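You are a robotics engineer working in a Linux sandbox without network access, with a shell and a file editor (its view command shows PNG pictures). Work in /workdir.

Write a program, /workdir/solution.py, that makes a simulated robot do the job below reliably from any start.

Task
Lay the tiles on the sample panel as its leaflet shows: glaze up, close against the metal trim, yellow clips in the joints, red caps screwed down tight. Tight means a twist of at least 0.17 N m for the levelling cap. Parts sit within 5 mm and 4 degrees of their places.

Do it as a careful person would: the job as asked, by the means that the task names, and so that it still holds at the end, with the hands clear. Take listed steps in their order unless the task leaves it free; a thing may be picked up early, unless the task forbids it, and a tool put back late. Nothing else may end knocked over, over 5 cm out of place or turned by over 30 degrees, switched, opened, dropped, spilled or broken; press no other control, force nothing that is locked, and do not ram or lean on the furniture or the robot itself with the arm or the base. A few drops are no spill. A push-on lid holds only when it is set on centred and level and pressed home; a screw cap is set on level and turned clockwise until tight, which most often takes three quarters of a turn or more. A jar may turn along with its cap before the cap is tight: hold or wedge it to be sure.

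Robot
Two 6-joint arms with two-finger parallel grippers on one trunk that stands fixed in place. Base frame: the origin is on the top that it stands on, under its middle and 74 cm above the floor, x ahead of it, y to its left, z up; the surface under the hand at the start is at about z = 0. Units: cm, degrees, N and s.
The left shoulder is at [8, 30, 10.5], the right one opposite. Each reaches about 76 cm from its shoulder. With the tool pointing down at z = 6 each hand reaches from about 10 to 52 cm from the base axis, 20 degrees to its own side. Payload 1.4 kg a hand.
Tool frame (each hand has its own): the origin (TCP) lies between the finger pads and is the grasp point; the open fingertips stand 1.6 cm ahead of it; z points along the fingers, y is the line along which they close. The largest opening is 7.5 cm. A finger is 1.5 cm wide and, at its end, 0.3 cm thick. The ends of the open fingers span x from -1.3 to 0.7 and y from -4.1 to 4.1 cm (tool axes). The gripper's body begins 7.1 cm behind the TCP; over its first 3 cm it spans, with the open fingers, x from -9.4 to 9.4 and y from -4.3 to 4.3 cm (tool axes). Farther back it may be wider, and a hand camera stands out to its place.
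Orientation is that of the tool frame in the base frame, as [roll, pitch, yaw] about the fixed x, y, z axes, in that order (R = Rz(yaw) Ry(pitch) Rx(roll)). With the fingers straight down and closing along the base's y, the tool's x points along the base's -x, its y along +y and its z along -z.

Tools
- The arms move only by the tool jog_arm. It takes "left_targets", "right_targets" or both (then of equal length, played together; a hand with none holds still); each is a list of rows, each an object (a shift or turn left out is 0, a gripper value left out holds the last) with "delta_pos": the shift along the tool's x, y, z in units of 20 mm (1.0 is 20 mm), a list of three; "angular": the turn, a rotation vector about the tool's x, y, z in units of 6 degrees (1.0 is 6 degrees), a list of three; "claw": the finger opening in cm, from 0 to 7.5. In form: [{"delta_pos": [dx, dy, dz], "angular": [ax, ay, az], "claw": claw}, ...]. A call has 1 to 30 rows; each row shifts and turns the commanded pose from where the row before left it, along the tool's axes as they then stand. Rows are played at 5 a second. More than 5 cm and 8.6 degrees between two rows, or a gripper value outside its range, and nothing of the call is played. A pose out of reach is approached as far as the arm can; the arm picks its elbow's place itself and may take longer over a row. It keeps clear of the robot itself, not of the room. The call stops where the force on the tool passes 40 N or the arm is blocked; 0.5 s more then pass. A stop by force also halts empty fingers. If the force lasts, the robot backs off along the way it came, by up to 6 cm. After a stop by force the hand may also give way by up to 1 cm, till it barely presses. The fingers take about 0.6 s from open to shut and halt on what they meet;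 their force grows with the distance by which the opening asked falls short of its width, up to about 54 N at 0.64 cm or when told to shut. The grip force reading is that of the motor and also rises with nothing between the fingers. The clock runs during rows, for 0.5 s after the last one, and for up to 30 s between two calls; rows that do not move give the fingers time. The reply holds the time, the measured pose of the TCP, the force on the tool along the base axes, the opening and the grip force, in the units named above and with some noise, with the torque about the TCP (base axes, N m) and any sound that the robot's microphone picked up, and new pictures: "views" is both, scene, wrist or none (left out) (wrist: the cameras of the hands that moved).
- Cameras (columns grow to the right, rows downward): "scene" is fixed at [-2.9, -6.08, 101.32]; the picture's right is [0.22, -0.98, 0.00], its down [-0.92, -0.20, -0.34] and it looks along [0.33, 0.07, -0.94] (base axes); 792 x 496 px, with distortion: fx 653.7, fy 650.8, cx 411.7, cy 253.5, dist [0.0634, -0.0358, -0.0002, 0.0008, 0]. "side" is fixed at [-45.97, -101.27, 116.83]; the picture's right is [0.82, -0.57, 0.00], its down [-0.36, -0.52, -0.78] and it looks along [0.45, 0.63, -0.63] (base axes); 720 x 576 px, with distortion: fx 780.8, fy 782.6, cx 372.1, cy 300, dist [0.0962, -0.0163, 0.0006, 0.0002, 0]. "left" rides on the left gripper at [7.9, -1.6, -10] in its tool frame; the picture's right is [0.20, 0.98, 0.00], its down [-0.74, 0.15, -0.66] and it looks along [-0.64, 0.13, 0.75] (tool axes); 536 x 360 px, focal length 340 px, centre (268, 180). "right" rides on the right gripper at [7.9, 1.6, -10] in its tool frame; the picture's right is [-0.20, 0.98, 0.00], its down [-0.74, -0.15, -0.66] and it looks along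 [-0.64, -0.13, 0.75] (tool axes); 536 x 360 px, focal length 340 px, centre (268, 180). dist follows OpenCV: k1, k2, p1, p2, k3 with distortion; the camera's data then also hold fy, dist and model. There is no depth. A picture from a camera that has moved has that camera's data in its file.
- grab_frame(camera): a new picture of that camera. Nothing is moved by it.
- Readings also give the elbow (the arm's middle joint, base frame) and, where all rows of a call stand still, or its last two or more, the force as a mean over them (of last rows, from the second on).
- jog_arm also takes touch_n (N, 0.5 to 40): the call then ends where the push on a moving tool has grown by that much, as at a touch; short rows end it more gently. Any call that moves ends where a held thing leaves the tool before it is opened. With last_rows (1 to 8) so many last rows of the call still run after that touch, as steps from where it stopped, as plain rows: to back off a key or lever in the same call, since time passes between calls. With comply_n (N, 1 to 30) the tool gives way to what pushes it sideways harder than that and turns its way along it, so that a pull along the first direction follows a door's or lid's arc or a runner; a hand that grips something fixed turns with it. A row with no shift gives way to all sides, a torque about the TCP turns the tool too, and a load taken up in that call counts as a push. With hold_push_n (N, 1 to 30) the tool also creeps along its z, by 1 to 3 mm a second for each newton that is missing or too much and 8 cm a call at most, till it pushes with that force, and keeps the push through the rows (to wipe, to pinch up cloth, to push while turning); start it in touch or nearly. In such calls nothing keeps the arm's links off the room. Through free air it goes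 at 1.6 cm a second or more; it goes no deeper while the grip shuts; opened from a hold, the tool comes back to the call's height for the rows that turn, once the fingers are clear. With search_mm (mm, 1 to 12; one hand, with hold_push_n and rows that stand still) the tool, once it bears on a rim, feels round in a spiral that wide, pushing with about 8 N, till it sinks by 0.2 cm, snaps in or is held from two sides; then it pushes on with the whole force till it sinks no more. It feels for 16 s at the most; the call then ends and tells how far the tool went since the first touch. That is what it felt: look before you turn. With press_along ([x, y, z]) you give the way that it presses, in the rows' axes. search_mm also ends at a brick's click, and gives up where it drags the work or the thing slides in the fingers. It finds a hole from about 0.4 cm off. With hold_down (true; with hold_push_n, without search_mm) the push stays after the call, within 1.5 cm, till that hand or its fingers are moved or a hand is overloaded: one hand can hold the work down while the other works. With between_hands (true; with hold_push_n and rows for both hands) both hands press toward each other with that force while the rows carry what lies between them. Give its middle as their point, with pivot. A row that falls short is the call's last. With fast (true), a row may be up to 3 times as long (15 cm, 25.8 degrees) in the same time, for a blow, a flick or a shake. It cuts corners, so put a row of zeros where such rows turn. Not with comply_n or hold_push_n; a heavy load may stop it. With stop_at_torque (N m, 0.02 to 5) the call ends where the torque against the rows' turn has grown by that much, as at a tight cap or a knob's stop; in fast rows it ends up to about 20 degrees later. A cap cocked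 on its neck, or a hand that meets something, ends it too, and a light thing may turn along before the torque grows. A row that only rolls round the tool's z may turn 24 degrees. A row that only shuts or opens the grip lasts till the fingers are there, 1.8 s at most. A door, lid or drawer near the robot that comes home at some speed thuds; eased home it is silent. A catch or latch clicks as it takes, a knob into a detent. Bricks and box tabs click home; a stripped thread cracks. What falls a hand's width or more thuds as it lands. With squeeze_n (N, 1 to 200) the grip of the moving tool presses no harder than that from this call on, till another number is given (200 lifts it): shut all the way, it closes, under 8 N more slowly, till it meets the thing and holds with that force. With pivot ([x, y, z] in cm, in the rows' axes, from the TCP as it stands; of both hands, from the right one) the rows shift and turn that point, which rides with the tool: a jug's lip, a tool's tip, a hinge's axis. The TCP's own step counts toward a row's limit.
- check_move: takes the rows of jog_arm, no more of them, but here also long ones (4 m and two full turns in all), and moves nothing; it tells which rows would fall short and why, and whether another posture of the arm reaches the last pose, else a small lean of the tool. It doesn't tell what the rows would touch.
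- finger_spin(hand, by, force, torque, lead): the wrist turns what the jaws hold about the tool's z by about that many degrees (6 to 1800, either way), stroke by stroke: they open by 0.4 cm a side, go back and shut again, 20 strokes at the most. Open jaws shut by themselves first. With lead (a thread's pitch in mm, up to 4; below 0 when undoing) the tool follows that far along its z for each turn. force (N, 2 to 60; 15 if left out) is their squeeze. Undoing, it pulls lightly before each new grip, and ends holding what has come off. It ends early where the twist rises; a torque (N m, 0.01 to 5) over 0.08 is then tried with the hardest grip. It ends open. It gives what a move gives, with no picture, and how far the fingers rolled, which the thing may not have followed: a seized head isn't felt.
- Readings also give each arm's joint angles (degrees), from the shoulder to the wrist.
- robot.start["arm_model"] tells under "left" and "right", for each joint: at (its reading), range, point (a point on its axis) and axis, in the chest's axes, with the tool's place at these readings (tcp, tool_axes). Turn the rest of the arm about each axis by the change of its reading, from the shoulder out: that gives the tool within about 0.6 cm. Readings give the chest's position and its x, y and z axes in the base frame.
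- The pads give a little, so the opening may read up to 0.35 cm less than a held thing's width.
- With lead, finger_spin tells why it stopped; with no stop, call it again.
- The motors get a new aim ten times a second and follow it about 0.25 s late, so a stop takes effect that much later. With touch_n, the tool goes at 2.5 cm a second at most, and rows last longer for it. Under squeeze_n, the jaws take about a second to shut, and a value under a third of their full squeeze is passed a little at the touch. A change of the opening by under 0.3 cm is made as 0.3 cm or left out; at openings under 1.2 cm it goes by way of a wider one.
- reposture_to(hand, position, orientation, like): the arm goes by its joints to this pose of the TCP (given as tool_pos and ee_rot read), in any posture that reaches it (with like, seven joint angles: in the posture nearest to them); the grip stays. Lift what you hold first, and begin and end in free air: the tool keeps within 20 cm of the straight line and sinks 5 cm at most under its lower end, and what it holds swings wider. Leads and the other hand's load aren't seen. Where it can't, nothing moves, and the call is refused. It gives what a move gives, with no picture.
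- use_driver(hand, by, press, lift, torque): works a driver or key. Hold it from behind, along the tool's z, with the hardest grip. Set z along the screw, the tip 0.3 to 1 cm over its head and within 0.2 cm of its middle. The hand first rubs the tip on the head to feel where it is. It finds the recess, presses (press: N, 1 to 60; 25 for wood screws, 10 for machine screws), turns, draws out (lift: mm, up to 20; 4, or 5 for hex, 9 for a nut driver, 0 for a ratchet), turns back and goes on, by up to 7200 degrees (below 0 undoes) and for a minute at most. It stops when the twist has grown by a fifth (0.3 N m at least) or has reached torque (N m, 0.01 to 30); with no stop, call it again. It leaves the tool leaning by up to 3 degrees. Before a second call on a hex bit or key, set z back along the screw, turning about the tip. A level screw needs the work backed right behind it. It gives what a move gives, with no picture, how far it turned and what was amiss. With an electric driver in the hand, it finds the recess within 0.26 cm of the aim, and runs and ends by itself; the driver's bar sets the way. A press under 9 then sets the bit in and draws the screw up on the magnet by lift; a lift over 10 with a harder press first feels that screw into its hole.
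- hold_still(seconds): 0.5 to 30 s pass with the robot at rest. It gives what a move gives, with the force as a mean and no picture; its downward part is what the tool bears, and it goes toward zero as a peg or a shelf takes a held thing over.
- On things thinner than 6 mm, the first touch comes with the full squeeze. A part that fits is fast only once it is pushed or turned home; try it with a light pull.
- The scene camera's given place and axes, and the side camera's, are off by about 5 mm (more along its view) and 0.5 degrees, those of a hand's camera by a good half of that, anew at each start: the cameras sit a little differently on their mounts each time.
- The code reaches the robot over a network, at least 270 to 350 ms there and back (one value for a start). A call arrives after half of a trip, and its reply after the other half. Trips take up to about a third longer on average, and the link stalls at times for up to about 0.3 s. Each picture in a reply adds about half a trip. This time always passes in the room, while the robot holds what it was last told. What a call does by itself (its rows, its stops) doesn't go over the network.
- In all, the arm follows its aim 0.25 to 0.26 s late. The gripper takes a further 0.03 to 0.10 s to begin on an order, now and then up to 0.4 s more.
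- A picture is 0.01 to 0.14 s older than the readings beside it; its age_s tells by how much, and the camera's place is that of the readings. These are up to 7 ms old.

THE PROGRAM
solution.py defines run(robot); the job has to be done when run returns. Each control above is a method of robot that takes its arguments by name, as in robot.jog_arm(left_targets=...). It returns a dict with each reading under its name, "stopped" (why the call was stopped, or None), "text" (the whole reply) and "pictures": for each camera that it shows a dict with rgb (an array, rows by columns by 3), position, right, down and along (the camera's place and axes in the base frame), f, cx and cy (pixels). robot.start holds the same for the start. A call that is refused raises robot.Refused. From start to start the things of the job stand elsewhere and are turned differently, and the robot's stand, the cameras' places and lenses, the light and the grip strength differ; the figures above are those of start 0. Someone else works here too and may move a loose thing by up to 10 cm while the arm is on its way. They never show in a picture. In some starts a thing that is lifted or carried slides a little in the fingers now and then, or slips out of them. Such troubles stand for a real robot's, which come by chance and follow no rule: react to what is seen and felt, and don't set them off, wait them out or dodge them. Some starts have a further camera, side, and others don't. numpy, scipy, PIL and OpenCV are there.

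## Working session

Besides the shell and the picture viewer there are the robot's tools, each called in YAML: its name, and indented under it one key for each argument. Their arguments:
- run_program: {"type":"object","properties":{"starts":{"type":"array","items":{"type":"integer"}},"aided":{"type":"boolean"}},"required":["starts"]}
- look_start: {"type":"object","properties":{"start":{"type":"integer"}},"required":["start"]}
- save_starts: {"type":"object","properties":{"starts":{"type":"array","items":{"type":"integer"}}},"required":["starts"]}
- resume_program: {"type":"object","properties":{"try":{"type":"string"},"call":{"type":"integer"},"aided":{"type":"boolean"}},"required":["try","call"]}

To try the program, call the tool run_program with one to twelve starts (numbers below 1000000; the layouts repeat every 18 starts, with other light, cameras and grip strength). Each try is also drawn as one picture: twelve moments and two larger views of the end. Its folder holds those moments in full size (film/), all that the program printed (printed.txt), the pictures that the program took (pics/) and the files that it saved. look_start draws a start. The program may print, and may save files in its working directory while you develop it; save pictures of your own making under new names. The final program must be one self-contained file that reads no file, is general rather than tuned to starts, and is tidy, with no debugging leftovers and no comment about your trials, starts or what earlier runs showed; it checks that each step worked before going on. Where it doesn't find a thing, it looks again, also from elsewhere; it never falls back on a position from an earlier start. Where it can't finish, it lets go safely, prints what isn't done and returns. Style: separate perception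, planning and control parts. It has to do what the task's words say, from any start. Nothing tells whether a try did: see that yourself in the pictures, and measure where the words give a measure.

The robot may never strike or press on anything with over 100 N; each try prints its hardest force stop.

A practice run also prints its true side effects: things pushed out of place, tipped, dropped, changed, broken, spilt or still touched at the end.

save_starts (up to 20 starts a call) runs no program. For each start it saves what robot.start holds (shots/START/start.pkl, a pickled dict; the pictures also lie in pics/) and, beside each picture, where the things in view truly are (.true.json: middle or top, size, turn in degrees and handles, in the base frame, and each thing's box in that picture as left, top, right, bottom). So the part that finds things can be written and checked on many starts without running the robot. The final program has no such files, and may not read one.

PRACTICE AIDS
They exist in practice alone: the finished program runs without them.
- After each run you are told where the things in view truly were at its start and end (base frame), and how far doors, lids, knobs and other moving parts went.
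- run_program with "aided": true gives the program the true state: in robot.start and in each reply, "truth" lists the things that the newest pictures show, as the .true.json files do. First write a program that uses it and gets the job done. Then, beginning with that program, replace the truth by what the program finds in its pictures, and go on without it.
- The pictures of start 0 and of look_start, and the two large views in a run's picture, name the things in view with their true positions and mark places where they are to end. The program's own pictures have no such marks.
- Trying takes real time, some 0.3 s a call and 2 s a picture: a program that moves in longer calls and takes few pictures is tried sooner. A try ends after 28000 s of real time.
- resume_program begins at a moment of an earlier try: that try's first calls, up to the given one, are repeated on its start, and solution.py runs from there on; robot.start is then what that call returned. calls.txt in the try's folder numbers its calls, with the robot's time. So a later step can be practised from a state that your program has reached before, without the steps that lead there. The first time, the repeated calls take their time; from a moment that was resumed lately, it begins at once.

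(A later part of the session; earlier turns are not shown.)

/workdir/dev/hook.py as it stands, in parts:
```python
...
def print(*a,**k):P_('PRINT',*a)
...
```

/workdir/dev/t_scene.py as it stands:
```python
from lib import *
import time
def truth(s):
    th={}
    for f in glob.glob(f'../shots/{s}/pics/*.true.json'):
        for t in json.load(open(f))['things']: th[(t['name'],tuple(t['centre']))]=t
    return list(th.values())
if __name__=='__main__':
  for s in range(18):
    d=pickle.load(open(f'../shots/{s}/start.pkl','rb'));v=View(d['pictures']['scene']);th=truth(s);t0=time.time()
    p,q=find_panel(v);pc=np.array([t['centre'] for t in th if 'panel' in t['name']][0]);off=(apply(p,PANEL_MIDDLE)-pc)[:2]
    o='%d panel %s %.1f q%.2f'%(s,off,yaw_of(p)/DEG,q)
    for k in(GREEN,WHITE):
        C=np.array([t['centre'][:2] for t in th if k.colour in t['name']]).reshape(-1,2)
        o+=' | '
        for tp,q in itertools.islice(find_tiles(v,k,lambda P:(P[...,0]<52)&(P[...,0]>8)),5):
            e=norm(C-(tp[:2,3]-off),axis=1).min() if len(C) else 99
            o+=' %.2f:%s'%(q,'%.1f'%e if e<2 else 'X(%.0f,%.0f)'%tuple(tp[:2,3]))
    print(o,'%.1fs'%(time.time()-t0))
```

```bash
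cd /workdir; cat src/60_control*; cat dev/t_drop.py; cat dev/slips.py
```

```text
# ======================================================================================
# Control
# ======================================================================================

class Link:
    """The robot and its newest readings."""

    def __init__(self, robot):
        self.robot, self.readings, self.tools = robot, {}, {}
        self.take_in(robot.start)

    def take_in(self, reply):
        self.readings.update(reply)
        for hand in HANDS:
            if f"{hand}_ee_rot" in reply:
                roll, pitch, yaw = np.array(reply[f"{hand}_ee_rot"]) * DEG
                turn = rotation(yaw * EZ) @ rotation(pitch * EY) @ rotation(roll * EX)
                self.tools[hand] = make_pose(reply[f"{hand}_tool_pos"], turn)

    def call(self, control, **arguments):
        try:
            reply = getattr(self.robot, control)(**arguments)
        except self.robot.Refused as refusal:
            raise Setback(f"{control} is refused: {refusal}") from refusal
        self.take_in(reply)
        return reply

    def picture(self, camera):
        return self.call("grab_frame", camera=camera)["pictures"][camera]


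def paced(poses, speed):
    """One pose a row along a run of poses, easing in and out. speed is in cm a row."""
    steps = np.array([step_between(first, second) for first, second in zip(poses, poses[1:])])
    efforts = np.maximum(norm(steps[:, :3], axis=1) / speed, norm(steps[:, 3:], axis=1) / (7.5 * DEG))
    marks = np.r_[0, np.cumsum(efforts + 1e-9)]
    if marks[-1] < 0.5:
        return [poses[-1]]
    strides = np.r_[0.5, np.ones(int(np.ceil(max(0, marks[-1] - 0.9)))), 0.4]
    places = np.interp(np.cumsum(strides) / strides.sum() * marks[-1], marks, np.arange(len(poses)))
    return [between(poses[int(p)], poses[int(p) + 1], p % 1) for p in places[:-1]] + [poses[-1]]


class Arm:
    """One arm. Its methods take true poses of the tool; the command is kept in the readings' terms."""

    def __init__(self, link, hand, planner):
        self.link, self.hand, self.planner = link, hand, planner
        self.calibration, self.chain = planner.calibration, planner.chains[hand]
        self.command, self.trim = self.reading, np.zeros(6)
        self.load, self.in_hand, self.taken_at = None, np.eye(4), None

    @property
    def reading(self):
        return self.link.tools[self.hand]

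    @property
    def angles(self):
        return np.array(self.link.readings[f"{self.hand}_joint angles"])[self.chain.used] * DEG

    @property
    def opening(self):
        return float(self.link.readings[f"{self.hand}_grip_width"])

    @property
    def twist(self):
        """The torque on the tool about the vertical, against a clockwise turn."""
        return float(self.link.readings[f"{self.hand}_torque"][2])

    @property
    def tool(self):
        return self.calibration.tool(self.hand, self.angles, self.reading)

    @property
    def parked(self):
        return np.abs(self.angles - self.planner.parked(self.hand)).max() < 5 * DEG

    @property
    def held_up(self):
        lag = step_between(self.reading, self.command)
        return norm(lag[:3]) > 1.5 or norm(lag[3:]) > 4 * DEG

    def hulls(self):
        """Rough convex pieces of the whole arm."""
        points, ball = self.chain.forward(self.angles)[1], box((-3.5,) * 3, (3.5,) * 3)
        links = [np.vstack([first + ball, second + ball]) for first, second in zip(points, points[1:])]
        return links + [apply(self.reading, gripper_points(WIDEST))]

    def play(self, commands, claw=None, claw_row=0, **options):
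        """Sends the commands, one a row. Gives why the robot stopped, or None."""
        rows = []
        for before, after in zip([self.command] + commands, commands):
            step = step_between(np.eye(4), inv(before) @ after)
            rows.append({"delta_pos": (step[:3] / 2).tolist(), "angular": (step[3:] / (6 * DEG)).tolist()})
        if claw is not None:
            rows[min(claw_row, len(rows) - 1)]["claw"] = float(np.clip(claw, 0, WIDEST))
        for first in range(0, len(rows), 30):
            reply = self.link.call("jog_arm", **{f"{self.hand}_targets": rows[first:first + 30]}, **options)
            self.command = commands[first:first + 30][-1]
            stop = reply["stopped"] or "out of reach" in reply["text"] and self.held_up and "a pose is out of reach"
            if stop:
                self.command, self.trim = self.reading, np.zeros(6)
                if self.load is not None and "left the tool" in stop:
                    self.let_go(sure=False)
                return stop
        return None

    def hold(self, part, in_hand, taken_at):
        """Notes that a part is in the hand."""
        self.load, self.in_hand, self.taken_at, part.held = part, in_hand, taken_at, True

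    def let_go(self, sure):
        """Notes that the load is no longer in the hand."""
        part, self.load = self.load, None
        part.pose, part.held, part.sure = self.tool @ self.in_hand, False, sure

    def run(self, commands, claw=None, **options):
        stop = self.play(commands, claw, **options)
        if stop:
            raise Setback(f"the {self.hand} arm stopped: {stop}")

    def commands_for(self, tools):
        angles = self.angles
        for tool in tools:
            angles = self.calibration.angles_for(self.hand, tool, angles)
            if angles is None or self.chain.slack(angles) < -2.5 * DEG:
                raise Setback(f"a pose is out of the {self.hand} arm's reach")
            yield nudged(self.chain.forward(angles)[0], self.trim)

    def glide(self, *tools, speed=1.0, claw=None, wait=0):
        """Moves in straight lines through the poses, and stays for so many rows."""
        commands = [self.command]
        for command in self.commands_for(tools):
            commands += paced([commands[-1], command], speed)
        self.run(commands[1:] + commands[-1:] * wait, claw)

    def sweep(self, tools, claw=None, **options):
        """Moves through closely spaced poses without a halt. Gives why the robot stopped, or None."""
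        return self.play(paced([self.command, *self.commands_for(tools)], 1.0), claw, **options)

    def rise(self, height, aside=np.zeros(3)):
        """Moves aside and then up, leaning the tool if the wrist cannot keep its turn."""
        start = shifted(self.reading, aside)
        top = self.chain.forward(self.chain.nearest(shifted(start, height * EZ), self.angles))[0]
        start, top = nudged(start, self.trim), nudged(top, self.trim)
        self.run(paced([self.command, start], 0.6) + paced([start, top], 1.0))

    def settle(self, tool, tolerance=0.08, tries=3):
        """Trims the command until the tool stands at a pose in free air."""
        for _ in range(tries):
            error = step_between(self.tool, tool)
            if norm(error[:2]) < tolerance and abs(error[2]) < 1.5 * tolerance and norm(error[3:]) < 0.8 * DEG:
                return
            self.correct(0.8)
            self.glide(tool)

    def correct(self, gain=1.0):
        """Notes how far the tool trails its command in free air, for the moves that follow."""
        if self.held_up:
            raise Setback(f"the {self.hand} hand is held up")
        self.trim = self.trim + gain * (step_between(self.reading, self.command) - self.trim)

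    def advance(self, tool, direction, least, most):
        """Pushes on to a pose. The arm gives like a spring, so the command leads the tool by at least
        and at most so much. Gives how far the tool stays short."""
        ahead = least
        while True:
            self.glide(shifted(tool, ahead * direction), speed=0.35)
            short = (tool - self.tool)[:3, 3] @ direction
            if short < 0.07 or ahead + short > most - 0.1:
                return short
            ahead = min(most - short, ahead + short + 0.05)

    def feel(self, tool, direction):
        """Goes along a level direction until something near a pose holds the tool back. Short steps
        let it keep that pose's height."""
        ahead = past = (self.tool - tool)[:3, 3] @ direction
        sunk = 0.0
        for _ in range(12):
            former, ahead = past, min(ahead + 0.42, past + 0.95)
            self.glide(shifted(tool, ahead * direction - sunk * EZ), speed=0.4)
            past, risen = (self.tool - tool)[:3, 3] @ direction, (self.tool - tool)[2, 3]
            if past > 0.9:
                break
            if past > -0.7 and ahead > 0.1 and (ahead - past > 0.75 or ahead - past > 0.45 and past - former < 0.15):
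                return
            sunk += max(0.9 * risen, 0.4 * risen)
        raise Setback(f"the {self.hand} hand feels nothing in its way")

    def relax(self):
        """Takes the command back to where the tool is, so that it presses on nothing."""
        self.run(paced([self.command, self.reading], 1.0))
        self.trim = np.zeros(6)

    def grip(self, opening, **options):
        self.run([self.command], opening, **options)

    def travel(self, goal, claw=None):
        """Goes over all things to a posture."""
        start = self.chain.inverse(self.command, self.angles)
        openings = np.unique(np.linspace(self.opening, self.opening if claw is None else claw, 3).round(1))
        body = [gripper_points(opening) for opening in openings]
        if self.load is not None:
            sag = 0.7 * (self.load.kind.shape == "tile")
            body.append(apply(self.in_hand, part_points(self.load.kind) - sag * EZ))
        runs = self.planner.path(self.hand, self.angles if start is None else start, goal, np.vstack(body))
        commands, starts = [self.command], []
        for postures in runs:
            starts.append(len(commands))
            if len(postures):
                poses = [commands[-1]] + [self.chain.forward(angles)[0] for angles in postures[1:]]
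                commands += paced(poses, 3.0 if len(postures) > 8 else 1.6)
        self.trim = np.zeros(6)
        self.run(commands[1:] + commands[-1:], claw, claw_row=starts[1] if starts[1] > 1 else 0)
        self.command = between(self.command, self.reading, 0.3)
        self.correct(0.3)

    def go_to(self, tool, claw=None):
        angles = self.planner.posture(self.hand, tool)
        if angles is None:
            raise Setback(f"a pose is out of the {self.hand} arm's reach")
        self.travel(angles, claw)

    def park(self):
        if not self.parked:
            self.travel(self.planner.parked(self.hand))


class Screwing:
    """Turns a cap clockwise about its stem, in strokes between the first and the last of some headings.
    The hand bears down lightly, which keeps the clip's foot in its lane, and towards the far trim, so that
    the stem does not open the joint. The tiles give way under a tight cap, so it then bears harder."""

    STEP, PRESS, LEAD = 3 * DEG, 0.35, 0.55

    def __init__(self, arm, place, level, lean, headings, to_trim):
        self.arm, self.place, self.start_level, self.lean = arm, place + 0.1 * to_trim, level, lean
        self.bearing = to_trim - EZ
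        self.first, self.last = headings[0], headings[-1]
        self.heading, self.turned = self.first, 0.0

    @property
    def level(self):
        return max(TILE_TOP, self.start_level - THREAD_PITCH * self.turned / (2 * np.pi))

    def tool(self):
        return screwing(self.place, self.level - 0.05, self.heading, self.lean)

    def turn_to(self, heading, holding):
        """The tool's poses on the way to a heading; the cap follows if it is held."""
        for step in np.linspace(self.heading, heading, 2 + int(abs(heading - self.heading) / (10 * DEG)))[1:]:
            self.heading, self.turned = step, self.turned + holding * (self.heading - step)
            yield shifted(self.tool(), self.PRESS * holding * self.bearing)

    def take_hold(self, opening):
        stop = self.arm.sweep(self.turn_to(self.first, False), opening)
        if stop:
            raise Setback(f"the {self.arm.hand} arm stopped: {stop}")
        self.arm.correct(0.6)
        self.arm.settle(self.tool(), 0.12, tries=2)
        self.arm.grip(0.0)
        if abs(self.arm.opening - 2 * NECK_RADIUS) > 0.45:
            raise Setback("the fingers miss the cap")

    def stroke(self):
        """Turns to the end of the stroke. Tells whether the cap resisted on the way."""
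        stop = self.arm.sweep(self.turn_to(self.last, True), stop_at_torque=0.14)
        if stop:
            short = (yaw_of(self.arm.tool @ inv(self.tool())) + np.pi / 2) % (2 * np.pi) - np.pi / 2
            self.heading, self.turned = self.heading + short, self.turned - short
        return bool(stop)

    def strain(self, twist, back):
        """Turns on in small steps until the twist is reached, the stroke ends or the cap proves to run
        freely. Then unwinds the wrist and turns back by that much. Gives the highest twist."""
        twists, lead = [0.0], self.LEAD * self.bearing
        while self.heading > self.last and twists[-1] < twist and (len(twists) < 7 or max(twists[-6:]) > 0.12):
            tools = self.turn_to(self.heading - self.STEP, True)
            self.arm.glide(*(shifted(tool, lead * (max(twists) > 0.12)) for tool in tools), wait=3)
            twists.append(self.arm.twist)
        if max(twists) > 0.12:
            unwound = self.heading + yaw_of(self.arm.reading @ inv(self.arm.command)) + back
            self.arm.glide(*(shifted(tool, lead) for tool in self.turn_to(unwound, False)), wait=2)
            self.arm.relax()
        return max(twists)


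# t_drop.py tag kinds n : random drops; can the planner get the part back?
from t_plan import *
import multiprocessing as mp,collections
def case(args):
    seed,shape=args;rng=np.random.default_rng(seed);s=int(rng.integers(18))
    d,cal,b,pl=world(s);slots=leaflet()
    k=int(rng.choice([i for i,x in enumerate(slots) if x.kind.shape==shape]))
    for sl in slots[:k]:
        p=rng.choice(b.loose(sl.kind));p.pose=b.panel@sl.pose;sl.take_in(p);sl.done=True
    slot=slots[k];part=rng.choice(b.loose(slot.kind));kind=part.kind
    src=part.middle.copy();dst=(b.panel@slot.pose)[:3,3]-np.array({'tile':(1.2,1.4,0),'clip':(2.6,0,0),'cap':(0,0,0)}[shape])
    for _ in range(300):
        u=rng.choice([0,1,rng.random(),rng.random()]);at=src+u*(dst-src)+np.r_[rng.normal(0,.7 if shape=='tile' else 2.0,2),0]
        if shape=='tile':
            part.pose=flat_pose((*at[:2],0),(rng.uniform(0,np.pi) if 0<u<1 and rng.random()<.6 else rng.normal(0,3*DEG)))
            p0,st=b.resting_steps(part,np.zeros((1,6)));pose=nudged(p0,st[0]);how='flat' if tilt_of(pose)<2*DEG else 'tilted'
        else:
            how=rng.choice(['up','lying','lying']);R=rotation(rng.uniform(0,2*np.pi)*EZ)
            if how=='lying':R=R@rotation((102*EX if kind is CAP else (100*EX,113*EY)[rng.random()<.25])*DEG)
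            pose=resting_pose(kind,R,at,0);pts=apply(pose,part_points(kind));h=b.heights(pts,part);low=pts[:,2]<0.12
            if np.ptp(h[low])>.05:continue
            pose=shifted(pose,h[low][0]*EZ)
            if (h>pts[:,2]+h[low][0]+.05).any():continue
        pts=apply(pose,np.vstack([part_points(kind),footprint(kind)]));hit=False
        for o in b.parts:
            if o is not part and o.kind.shape!='tile':
                q=apply(inv(o.pose),pts)
                for lo,hi in o.kind.boxes:hit|=((q[:,:2]>lo[:2]-.4)&(q[:,:2]<hi[:2]+.4)).all(1).any() and not(o.kind is CLIP and hi[2]<1 and o.slot)
        if not hit and norm(at[:2])>8:break
    else:return None
    part.pose=shifted(pose,rng.normal(0,(.1,.1,.12 if how not in('up','flat') else .02)))
    waiting=[x for x in slots[k:] if x.kind is slot.kind];res=outcome(b,pl,slot,part,waiting)
    L=inv(b.panel)@part.pose
    return dict(seed=seed,s=s,k=k,how=how,res=res,at=apply(L,kind.middle),yaw=yaw_of(L)/DEG,tilt=tilt_of(L)/DEG,axis=L[:3,2],off=b.offset(slot,part))
def outcome(b,pl,slot,part,waiting):
    if pl.nearly_laid(slot,part):return 'laid'
    if pl.route(pl.takes(part,GRIPS[part.kind.shape]),pl.lays(slot,b.loose(slot.kind)))[1]:return 'direct'
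    try:helper=pl.helper(slot)
    except Setback:return 'NOHELP'
    if pl.detour(part,helper):return 'detour'
    t=pl.takes(part,GRIPS[part.kind.shape]+SPARE_GRIPS[part.kind.shape])
    return 'NOSPOT' if t else 'NOGRIP'
if __name__=='__main__':
    for shape in sys.argv[2].split(','):
        t0=time.time()
        with mp.Pool(os.cpu_count()) as P:R=[r for r in P.map(case,[(i,shape) for i in range(int(sys.argv[3]))],2) if r]
        print(shape,sorted(collections.Counter((str(r['how']),r['res']) for r in R).items()),'%.0fs'%(time.time()-t0))
        for r in R:
            if r['res'].isupper():print('  ',r['seed'],'L',r['s'],'slot',r['k'],r['how'],r['res'],np.round(r['at'],1),'yaw %.0f tilt %.0f'%(r['yaw'],r['tilt']),np.round(r['off'][0][:2],1) if shape=='tile' else np.round(r['axis'],1))
        pickle.dump(R,open('drop_%s_%s.pkl'%(sys.argv[1],shape),'wb'))
import pickle,sys,glob,numpy as np,os
for d in sorted(glob.glob('/workdir/runs/0[2-9]*_start*')):
    if not os.path.exists(d+'/trace.pkl') or 'left the tool' not in open(d+'/log.txt').read():continue
    tr=pickle.load(open(d+'/trace.pkl','rb'))
    for i,(n,ctl,k,r,cm) in enumerate(tr):
        if r.get('stopped') and 'left the tool' in r['stopped']:
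            h='left' if 'left_targets' in k else 'right';tp=np.array(r[h+'_tool_pos'])
            G=lambda r:(lambda th:th.get('things',[]) if isinstance(th,dict) else th)(r.get('truth') or [])
            pr=[t for t in G(tr[i-1][3]) if any(w in t['name'] for w in('brick','clip','cap'))]
            if not pr:print(d[-14:],n,'no truth');continue
            pt=np.array(tr[i-1][3][h+'_tool_pos']);w=min(pr,key=lambda t:np.linalg.norm(np.array(t['centre'])-pt))
            j=next((j for j in range(i+1,len(tr)) if tr[j][2].get('camera')=='scene'),None)
            if j is None:continue
            al=G(tr[j][3]);pn=[t for t in al if 'panel' in t['name']][0]['centre']
            c=[t for t in al if t['name']==w['name']];oth=[t for t in pr if t['name']==w['name'] and t is not w]
            c=[t for t in c if all(np.linalg.norm(np.array(t['centre'])-o['centre'])>.5 for o in oth)] or c
            t=min(c,key=lambda t:np.linalg.norm(np.array(t['centre'][:2])-tp[:2]))
            print(d[-14:],n,w['name'][:16],'from',np.round(np.array(w['centre'])-(pn[0]+8.6,pn[1]+15.3,0),1),'tool z %.1f'%tp[2],'to',np.round(np.array(t['centre'])-(pn[0]+8.6,pn[1]+15.3,0),1),'yaw',t['yaw'],'tilt',t['tilt'],'rows',len(k[h+'_targets']),r['stopped'][11:18])
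```

```bash
cd /workdir/dev; python - <<'E'
import re
s=open('slips.py').read()
s=s.replace("pt=np.array(tr[i-1][3][h+'_tool_pos'])","pt=np.array(next(tr[q][3][h+'_tool_pos'] for q in range(i-1,-1,-1) if h+'_tool_pos' in tr[q][3]))")
s=s.replace("pr=[t for t in G(tr[i-1][3]) if","pq=next((q for q in range(i-1,-1,-1) if G(tr[q][3])),0)\n            pr=[t for t in G(tr[pq][3]) if")
open('slips.py','w').write(s)
E
python slips.py 2>&1 | tail -60; cat t_plan.py; cat ck.py
```

```text
uns/023_start7 294 green brick tile from [-9.4 12.3  3. ] tool z 7.4 to [-10.6   7.    3.2] yaw -130.0 tilt 15 rows 30 row 11 
ns/024_start13 298 white brick tile from [ -1.4 -42.9   3.6] tool z 8.8 to [ -1.4 -42.8   2.2] yaw -91.0 tilt 0 rows 17 row 4 (
ns/026_start26 30 green brick tile from [-1.3 12.1  3.8] tool z 8.6 to [-0.6  6.5  3.3] yaw -90.0 tilt 15 rows 15 row 8 (
ns/028_start50 192 white brick tile from [-17.5 -42.7   3.9] tool z 9.3 to [-14.5 -40.1   2.2] yaw -80.0 tilt 0 rows 30 row 8 (
ns/031_start69 502 levelling cap from [-39.9 -15.6   2.8] tool z 9.5 to [-25.3 -17.9   2.4] yaw -90.0 tilt 0 rows 18 row 12 
/033_start1010 64 white brick tile from [ -1.6 -42.9   3.4] tool z 8.8 to [ -2.  -31.1   4.4] yaw -91.0 tilt 13 rows 14 row 11 
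/033_start1010 328 green brick tile from [-9.4 12.2  2.2] tool z 5.1 to [-9.5 12.3  2.2] yaw -91.0 tilt 0 rows 6 row 6 (
from lib import *
from t_scene import truth
import time,sys
def world(s):
    d=pickle.load(open(f'../shots/{s}/start.pkl','rb'));th=truth(s)
    cal=Calibration(d);b=Bench(cal);pc=np.array([t['centre'] for t in th if 'panel' in t['name']][0])
    P=flat_pose((pc[0]+8.7,pc[1]+15.3,0));cal.place_panel(P);b.board=P
    for k,sg in((GREEN,1),(WHITE,-1)):
        for x in(7.5,-.7,-8.9):b.parts.append(Part(k,flat_pose((pc[0]+x,pc[1]+27.5*sg,1.75)),True))
    for t in th:
        k=CLIP if 'clip' in t['name'] else CAP if 'cap' in t['name'] else None
        if k is None:continue
        R=rotation((t['yaw']+90)*DEG*EZ)
        R=R@rotation(100*DEG*EX) if t['tilt']>60 else rotation(-t['tilt']*DEG*EY)@R
        b.parts.append(Part(k,make_pose(t['centre']-R[:,2]*(2 if k is CLIP else 1.5),R),True))
    return d,cal,b,Planner(b)
if __name__=='__main__':
  for s in map(int,sys.argv[1:]):
    d,cal,b,pl=world(s);slots=leaflet();o=str(s);t0=time.time()
    for i,sl in enumerate(slots):
        part,hand,grip,pose=pl.choose([x for x in slots[i:] if x.kind is sl.kind])
        if hand: o+=' %s%s%d%s'%(sl.kind.name[:2],hand[0].upper(),round(np.arcsin(-grip.pose[2,0]*-1)/DEG),'n' if grip.width==1 else '')
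        else: o+=' %s**(%.0f,%.0f)'%(sl.kind.name[:2],*part.pose[:2,3])
        part.pose=b.panel@sl.pose;part.slot=sl
    print(o,'%.0fs'%(time.time()-t0))
  print(pl.chains['left'].forward(pl.parked('left'))[:2])
from lib import *
def load_ck(path):
    d=pickle.load(open(path,'rb'));cal=Calibration(d['start']);b=Bench(cal)
    cal.state,cal.covariance,cal.last_seen_from,b.board=d['state'],d['cov'],d['seen'],d['board']
    slots=leaflet()
    for s,v in zip(slots,d['slots']):vars(s).update(v)
    for k,v,s in d['parts']:
        p=Part(KINDS[k],v['pose']);vars(p).update(v);b.parts.append(p)
        if s is not None:p.slot=slots[s];p.slot.part=p
    return d,cal,b,slots,Planner(b)
def view_from_file(d,cal,path,hand,opening=7.5):
    pic=json.load(open(path+'.json'));pic['rgb']=cv2.imread(path+'.png')[...,::-1]
    v=View(pic,opening);reading=v.pose@inv(d['given'][hand]);ang=cal.chains[hand].inverse(reading)
    v.pose=d['mounts'][hand];v.mask_gripper(np.eye(4));v.pose=cal.tool(hand,ang,reading)@d['mounts'][hand];v.shows_panel=False
    return v
```

```bash
cd /workdir; for d in runs/032_*; do echo "== $d"; grep -v "^All tiles" $d/printed.txt | sort | uniq -c | sort -rn | head -8; done
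```

```text
== runs/032_start1001
      1 Setback: the cap is not where it was.
== runs/032_start1002
      1 Setback: the clip cannot be laid as it is held.
== runs/032_start1003
== runs/032_start1004
== runs/032_start1005
      1 Setback: the white tile cannot be laid as it is held.
      1 Setback: the right arm stopped: stopped in row 5 (right hand): the held thing left the tool; the commanded pose is now the measured one.
      1 Setback: the left arm stopped: stopped in row 6 (left hand): the held thing left the tool; the commanded pose is now the measured one.
      1 Setback: the left arm stopped: stopped in row 4 (left hand): the held thing left the tool; the commanded pose is now the measured one.
== runs/032_start1006
== runs/032_start1007
      1 Setback: the left hand feels nothing in its way.
== runs/032_start1008
      7 Setback: a green tile lies where no hand can take it.
      1 Setback: the left hand feels nothing in its way.
      1 Setback: the left arm stopped: stopped in row 30 (left hand): the held thing left the tool; the commanded pose is now the measured one.
      1 Not done: green tile of row 3, left; white tile of row 3, right; cap of row 1, left; cap of row 1, right; cap of row 2, left; cap of row 2, right.
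      1 Giving up: a step fails again and again.
== runs/032_start1009
      1 Setback: the right arm stopped: stopped in row 1 (right hand): the held thing left the tool; the commanded pose is now the measured one.
      1 Setback: the left arm stopped: stopped in row 6 (left hand): the held thing left the tool; the commanded pose is now the measured one.
      1 Setback: the left arm stopped: stopped in row 26 (left hand): the held thing left the tool; the commanded pose is now the measured one.
== runs/032_start1010
      8 Setback: a clip lies where no hand can take it.
      1 Not done: clip of row 2, right; green tile of row 3, left; white tile of row 3, right; cap of row 1, left; cap of row 1, right; cap of row 2, left; cap of row 2, right.
      1 Giving up: a step fails again and again.
== runs/032_start1011
      1 Setback: the left hand feels nothing in its way.
== runs/032_start1012
```

```bash
cd /workdir/dev; cat lib.py; cat build.py; ls drop_*; python - <<'E'
import pickle,glob,numpy as np,collections
for f in sorted(glob.glob('drop_*')):
    R=pickle.load(open(f,'rb'));print(f,sorted(collections.Counter((str(r['how']),r['res']) for r in R).items()))
    for r in R:
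        if r['res'].isupper():print('  ',r['seed'],'L',r['s'],'slot',r['k'],r['how'],r['res'],np.round(r['at'],1),'yaw %.0f tilt %.0f'%(r['yaw'],r['tilt']),np.round(r['off'][0][:2],1) if 'tile' in f else np.round(r['axis'],1))
E
```

```text
import glob,pickle,json,os
for _f in sorted(glob.glob('/workdir/src/*.py')): exec(compile(open(_f).read(),_f,'exec'))
np.set_printoptions(precision=2,suppress=True,linewidth=200)
def pics(run):
    L=pickle.load(open(run+'/log.pkl','rb'))
    return L[0][2],[(h,c,r,r['pictures'][h]) for h,c,r in L if h!='start' and h in r.get('pictures',{})]
def overlay(view,items,sc=2,crop=None,flip=True):
    im=cv2.resize(np.clip(view.rgb[...,::-1],0,255).astype(np.uint8),None,fx=sc,fy=sc,interpolation=cv2.INTER_CUBIC)
    m=cv2.resize(view.free,None,fx=sc,fy=sc)<.5;im[m,0]=np.minimum(im[m,0].astype(int)+30,255)
    for edges,pose in items:
        for P,D,cue in edges(view,pose):
            for a in view.project(apply(pose,P)):
                if 0<a[0]<536 and 0<a[1]<360 and view.free[int(a[1]),int(a[0])]:cv2.circle(im,tuple(((a*sc-.5)*16).astype(int)),12,(255,255,0),-1,cv2.LINE_AA,4)
    if crop is not None:
        c=view.project(crop[0])*sc;im=cv2.getRectSubPix(im,(int(crop[1]*sc),int(crop[1]*sc)),(float(c[0]),float(c[1])))
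    return np.ascontiguousarray(im[::-1,::-1]) if flip else im
def tiled(ims,cols,f='/workdir/dev/m.png'):
    ims=list(ims)
    while len(ims)%cols: ims.append(np.zeros_like(ims[0]))
    cv2.imwrite(f,np.vstack([np.hstack(ims[i:i+cols]) for i in range(0,len(ims),cols)]))
def matches(view,edges,pose,blockers=(),sc=2,reach=3,crop=None):
    """model points: green = agree, red = disagree/not found; small dot at the found edge"""
    im=cv2.resize(np.clip(view.rgb[...,::-1],0,255).astype(np.uint8),None,fx=sc,fy=sc,interpolation=cv2.INTER_CUBIC)
    dot=lambda a,c,r:cv2.circle(im,tuple(((a*sc-.5)*16).astype(int)),r,c,-1,cv2.LINE_AA,4)
    for P,D,cue in edges(view,pose):
        W=apply(pose,P);k=view.shows(W)&~hidden(view.pose[:3,3],W,blockers)
        if not k.any():continue
        seen,found,px,n=find_edges(view,W[k],D[k]@pose[:3,:3].T,cue,reach)
        for a,s_,f,p in zip(view.project(W[k]),seen,found,px):
            if not s_:continue
            ok=f and norm(a-p)<.9;dot(a,(0,255,0) if ok else (0,0,255),16)
            if f and not ok:dot(p,(255,255,0),12)
    if crop is not None:
        c=view.project(crop[0])*sc;im=cv2.getRectSubPix(im,(int(crop[1]*sc),int(crop[1]*sc)),(float(c[0]),float(c[1])))
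    return np.ascontiguousarray(im[::-1,::-1])
import sys,glob,base64,zlib
# build.py final | build.py script.py [checkpoint.pkl]
s=''.join(open(f).read() for f in sorted(glob.glob('/workdir/src/*.py'))).rstrip()+'\n'
if sys.argv[1]=='final':s=''.join(l for l in s.splitlines(True) if '#dev' not in l)
else:
    s+='\nRESUME=%r\n'%(base64.b64encode(zlib.compress(open(sys.argv[2],'rb').read())).decode() if len(sys.argv)>2 else None)
    s+=open('/workdir/dev/hook.py').read()+open(sys.argv[1]).read()
compile(s,'s','exec');open('/workdir/solution.py','w').write(s)
drop_a_cap.pkl
drop_a_clip.pkl
drop_a_tile.pkl
drop_a_cap.pkl [(('lying', 'NOGRIP'), 26), (('lying', 'detour'), 82), (('up', 'direct'), 42)]
   1 L 8 slot 12 lying NOGRIP [-12.8 -12.    5.9] yaw -166 tilt 102 [-0.2  1.  -0.2]
   3 L 14 slot 10 lying NOGRIP [-3.1 -6.4  5.9] yaw -61 tilt 102 [-0.9 -0.5 -0.2]
   17 L 13 slot 13 lying NOGRIP [-39.6 -41.7   1.9] yaw -143 tilt 102 [-0.6  0.8 -0.2]
   29 L 16 slot 10 lying NOGRIP [-31.2 -26.4   1.4] yaw -76 tilt 102 [-1.  -0.2 -0.2]
   36 L 6 slot 10 lying NOGRIP [-21.5 -27.3   2.7] yaw 65 tilt 102 [ 0.9 -0.4 -0.2]
   51 L 6 slot 13 lying NOGRIP [-38.5 -21.1   1.6] yaw -75 tilt 102 [-0.9 -0.2 -0.2]
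   53 L 13 slot 10 lying NOGRIP [-21.4 -16.3   2.6] yaw 105 tilt 102 [ 0.9  0.3 -0.2]
   54 L 5 slot 10 lying NOGRIP [-3.2 -6.9  6.1] yaw 40 tilt 102 [ 0.6 -0.7 -0.2]
   57 L 1 slot 12 lying NOGRIP [-10.3  -8.1   5.9] yaw 90 tilt 102 [ 1.   0.  -0.2]
   58 L 9 slot 11 lying NOGRIP [-22.1 -30.7   2.5] yaw 33 tilt 102 [ 0.5 -0.8 -0.2]
   63 L 8 slot 12 lying NOGRIP [-21.2 -21.3   2.6] yaw 28 tilt 102 [ 0.5 -0.9 -0.2]
   70 L 11 slot 11 lying NOGRIP [-21.2 -24.7   2.6] yaw 83 tilt 102 [ 1.  -0.1 -0.2]
   75 L 11 slot 10 lying NOGRIP [-3.4 -7.8  6. ] yaw 149 tilt 102 [ 0.5  0.8 -0.2]
   77 L 1 slot 13 lying NOGRIP [-38.7 -33.7   1.4] yaw -143 tilt 102 [-0.6  0.8 -0.2]
   85 L 12 slot 10 lying NOGRIP [-5.3 -8.   6. ] yaw 97 tilt 102 [ 1.   0.1 -0.2]
   95 L 8 slot 12 lying NOGRIP [-12.2 -16.6   6. ] yaw 96 tilt 102 [ 1.   0.1 -0.2]
   100 L 13 slot 13 lying NOGRIP [-22.  -12.5   2.4] yaw 103 tilt 102 [ 1.   0.2 -0.2]
   110 L 10 slot 13 lying NOGRIP [-10.9 -28.3   5.8] yaw -103 tilt 102 [-1.   0.2 -0.2]
   112 L 3 slot 10 lying NOGRIP [-7.  -3.2  6.2] yaw 145 tilt 102 [ 0.6  0.8 -0.2]
   118 L 7 slot 13 lying NOGRIP [-23.8 -46.9   2.4] yaw -71 tilt 102 [-0.9 -0.3 -0.2]
   123 L 0 slot 12 lying NOGRIP [-10.2  -7.5   5.7] yaw 83 tilt 102 [ 1.  -0.1 -0.2]
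   131 L 8 slot 12 lying NOGRIP [-8.9 -8.5  5.8] yaw 36 tilt 102 [ 0.6 -0.8 -0.2]
   133 L 9 slot 13 lying NOGRIP [ -5.5 -25.7   5.9] yaw 124 tilt 102 [ 0.8  0.6 -0.2]
   134 L 14 slot 13 lying NOGRIP [-21.1 -22.5   2.6] yaw 153 tilt 102 [ 0.4  0.9 -0.2]
   143 L 16 slot 11 lying NOGRIP [-31.3 -24.4   1.4] yaw -77 tilt 102 [-1.  -0.2 -0.2]
   148 L 1 slot 12 lying NOGRIP [-39.9 -36.4   1.7] yaw -0 tilt 102 [-0.  -1.  -0.2]
drop_a_clip.pkl [(('lying', 'NOGRIP'), 22), (('lying', 'detour'), 76), (('up', 'direct'), 52)]
   18 L 16 slot 3 lying NOGRIP [-23.7   7.6   2.1] yaw 171 tilt 113 [-0.9  0.1 -0.4]
   27 L 0 slot 6 lying NOGRIP [-22.    1.7   2. ] yaw 145 tilt 113 [-0.8  0.5 -0.4]
   40 L 10 slot 6 lying NOGRIP [-22.1  14.2   2. ] yaw 137 tilt 100 [ 0.7  0.7 -0.2]
   44 L 12 slot 2 lying NOGRIP [-7.4 -6.1  4.6] yaw -102 tilt 113 [-0.2 -0.9 -0.4]
   50 L 14 slot 7 lying NOGRIP [-20.1 -16.8   1.9] yaw 161 tilt 100 [ 0.3  0.9 -0.2]
   51 L 6 slot 7 lying NOGRIP [-20.8 -13.7   1.9] yaw 20 tilt 113 [ 0.9  0.3 -0.4]
   62 L 8 slot 6 lying NOGRIP [-33.8   8.3   1. ] yaw -130 tilt 100 [-0.8  0.6 -0.2]
   70 L 11 slot 3 lying NOGRIP [ -7.4 -19.    4.4] yaw -78 tilt 113 [ 0.2 -0.9 -0.4]
   75 L 11 slot 2 lying NOGRIP [-15.3  -5.7   4.6] yaw -48 tilt 113 [ 0.6 -0.7 -0.4]
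   76 L 10 slot 7 lying NOGRIP [-21.9  15.8   2.1] yaw 68 tilt 113 [ 0.3  0.9 -0.4]
   86 L 17 slot 6 lying NOGRIP [-12.7 -10.1   4.1] yaw 53 tilt 100 [ 0.8 -0.6 -0.2]
   87 L 11 slot 6 lying NOGRIP [-13.1  -7.2   4.5] yaw -27 tilt 113 [ 0.8 -0.4 -0.4]
   102 L 7 slot 2 lying NOGRIP [-33.7   8.    1.2] yaw 21 tilt 113 [ 0.9  0.3 -0.4]
   106 L 9 slot 7 lying NOGRIP [-29.4 -11.2   0.9] yaw 144 tilt 100 [ 0.6  0.8 -0.2]
   107 L 1 slot 6 lying NOGRIP [-33.2  -9.3   1.1] yaw 113 tilt 113 [-0.4  0.8 -0.4]
   123 L 0 slot 6 lying NOGRIP [-23.    2.    2.1] yaw -175 tilt 113 [-0.9 -0.1 -0.4]
   125 L 8 slot 7 lying NOGRIP [-36.5   5.1   0.9] yaw -140 tilt 100 [-0.6  0.8 -0.2]
   126 L 5 slot 2 lying NOGRIP [-32.7  -1.7   0.8] yaw -169 tilt 113 [-0.9 -0.2 -0.4]
   135 L 8 slot 6 lying NOGRIP [-33.9  10.2   0.9] yaw -160 tilt 113 [-0.9 -0.3 -0.4]
   140 L 11 slot 6 lying NOGRIP [-20.7  -6.3   2. ] yaw 36 tilt 100 [ 0.6 -0.8 -0.2]
   143 L 16 slot 3 lying NOGRIP [-34.7  -6.1   1. ] yaw 162 tilt 113 [-0.9  0.3 -0.4]
   149 L 5 slot 2 lying NOGRIP [-32.   -0.5   0.8] yaw -110 tilt 100 [-0.9  0.3 -0.2]
drop_a_tile.pkl [(('flat', 'NOGRIP'), 12), (('flat', 'detour'), 9), (('flat', 'direct'), 74), (('flat', 'laid'), 17), (('tilted', 'NOGRIP'), 3), (('tilted', 'NOSPOT'), 1), (('tilted', 'detour'), 2), (('tilted', 'direct'), 32)]
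   11 L 2 slot 0 flat NOGRIP [-15.2   9.    2.1] yaw 2 tilt 0 [-12.7  16.5]
   16 L 9 slot 5 tilted NOGRIP [-2.5  4.9  2.7] yaw 101 tilt 9 [ 5.2 27.8]
   24 L 6 slot 1 flat NOGRIP [ -3.8 -23.9   3.8] yaw -4 tilt 0 [-1.3 -1.1]
   30 L 1 slot 1 flat NOGRIP [ -7.7 -43.4   2.1] yaw 4 tilt 0 [ -5.2 -20.5]
   33 L 15 slot 4 flat NOGRIP [-9.1 -8.6  3.8] yaw 6 tilt 0 [-1.2 -1.1]
   68 L 8 slot 4 flat NOGRIP [-9.  -9.7  3.8] yaw 3 tilt 0 [-1.1 -2.2]
   78 L 13 slot 4 tilted NOSPOT [ -2.2 -33.3   3.9] yaw 167 tilt 16 [  5.6 -25.6]
   81 L 1 slot 4 flat NOGRIP [ -8.2 -26.8   3.8] yaw 8 tilt 0 [ -0.4 -19.3]
   85 L 12 slot 0 flat NOGRIP [-3.8 -8.8  3.8] yaw 1 tilt 0 [-1.2 -1.2]
   88 L 9 slot 1 flat NOGRIP [-15.6 -39.7   2.1] yaw 2 tilt 0 [-13.1 -16.9]
   92 L 8 slot 5 flat NOGRIP [ -9.1 -24.3   3.8] yaw -1 tilt 0 [-1.3 -1.4]
   104 L 12 slot 9 flat NOGRIP [-14.4 -24.5   3.8] yaw -1 tilt 0 [-1.3 -1.6]
   130 L 13 slot 4 flat NOGRIP [-8.9 -8.9  3.8] yaw -3 tilt 0 [-1.1 -1.4]
   135 L 8 slot 5 tilted NOGRIP [-9.3  4.9  2.5] yaw 100 tilt 8 [-1.5 27.8]
   147 L 1 slot 9 tilted NOGRIP [ -2.6 -41.2   1.5] yaw 104 tilt 10 [ 10.6 -18.3]
   149 L 5 slot 0 flat NOGRIP [-4.  -9.5  3.8] yaw 3 tilt 0 [-1.4 -2. ]
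```

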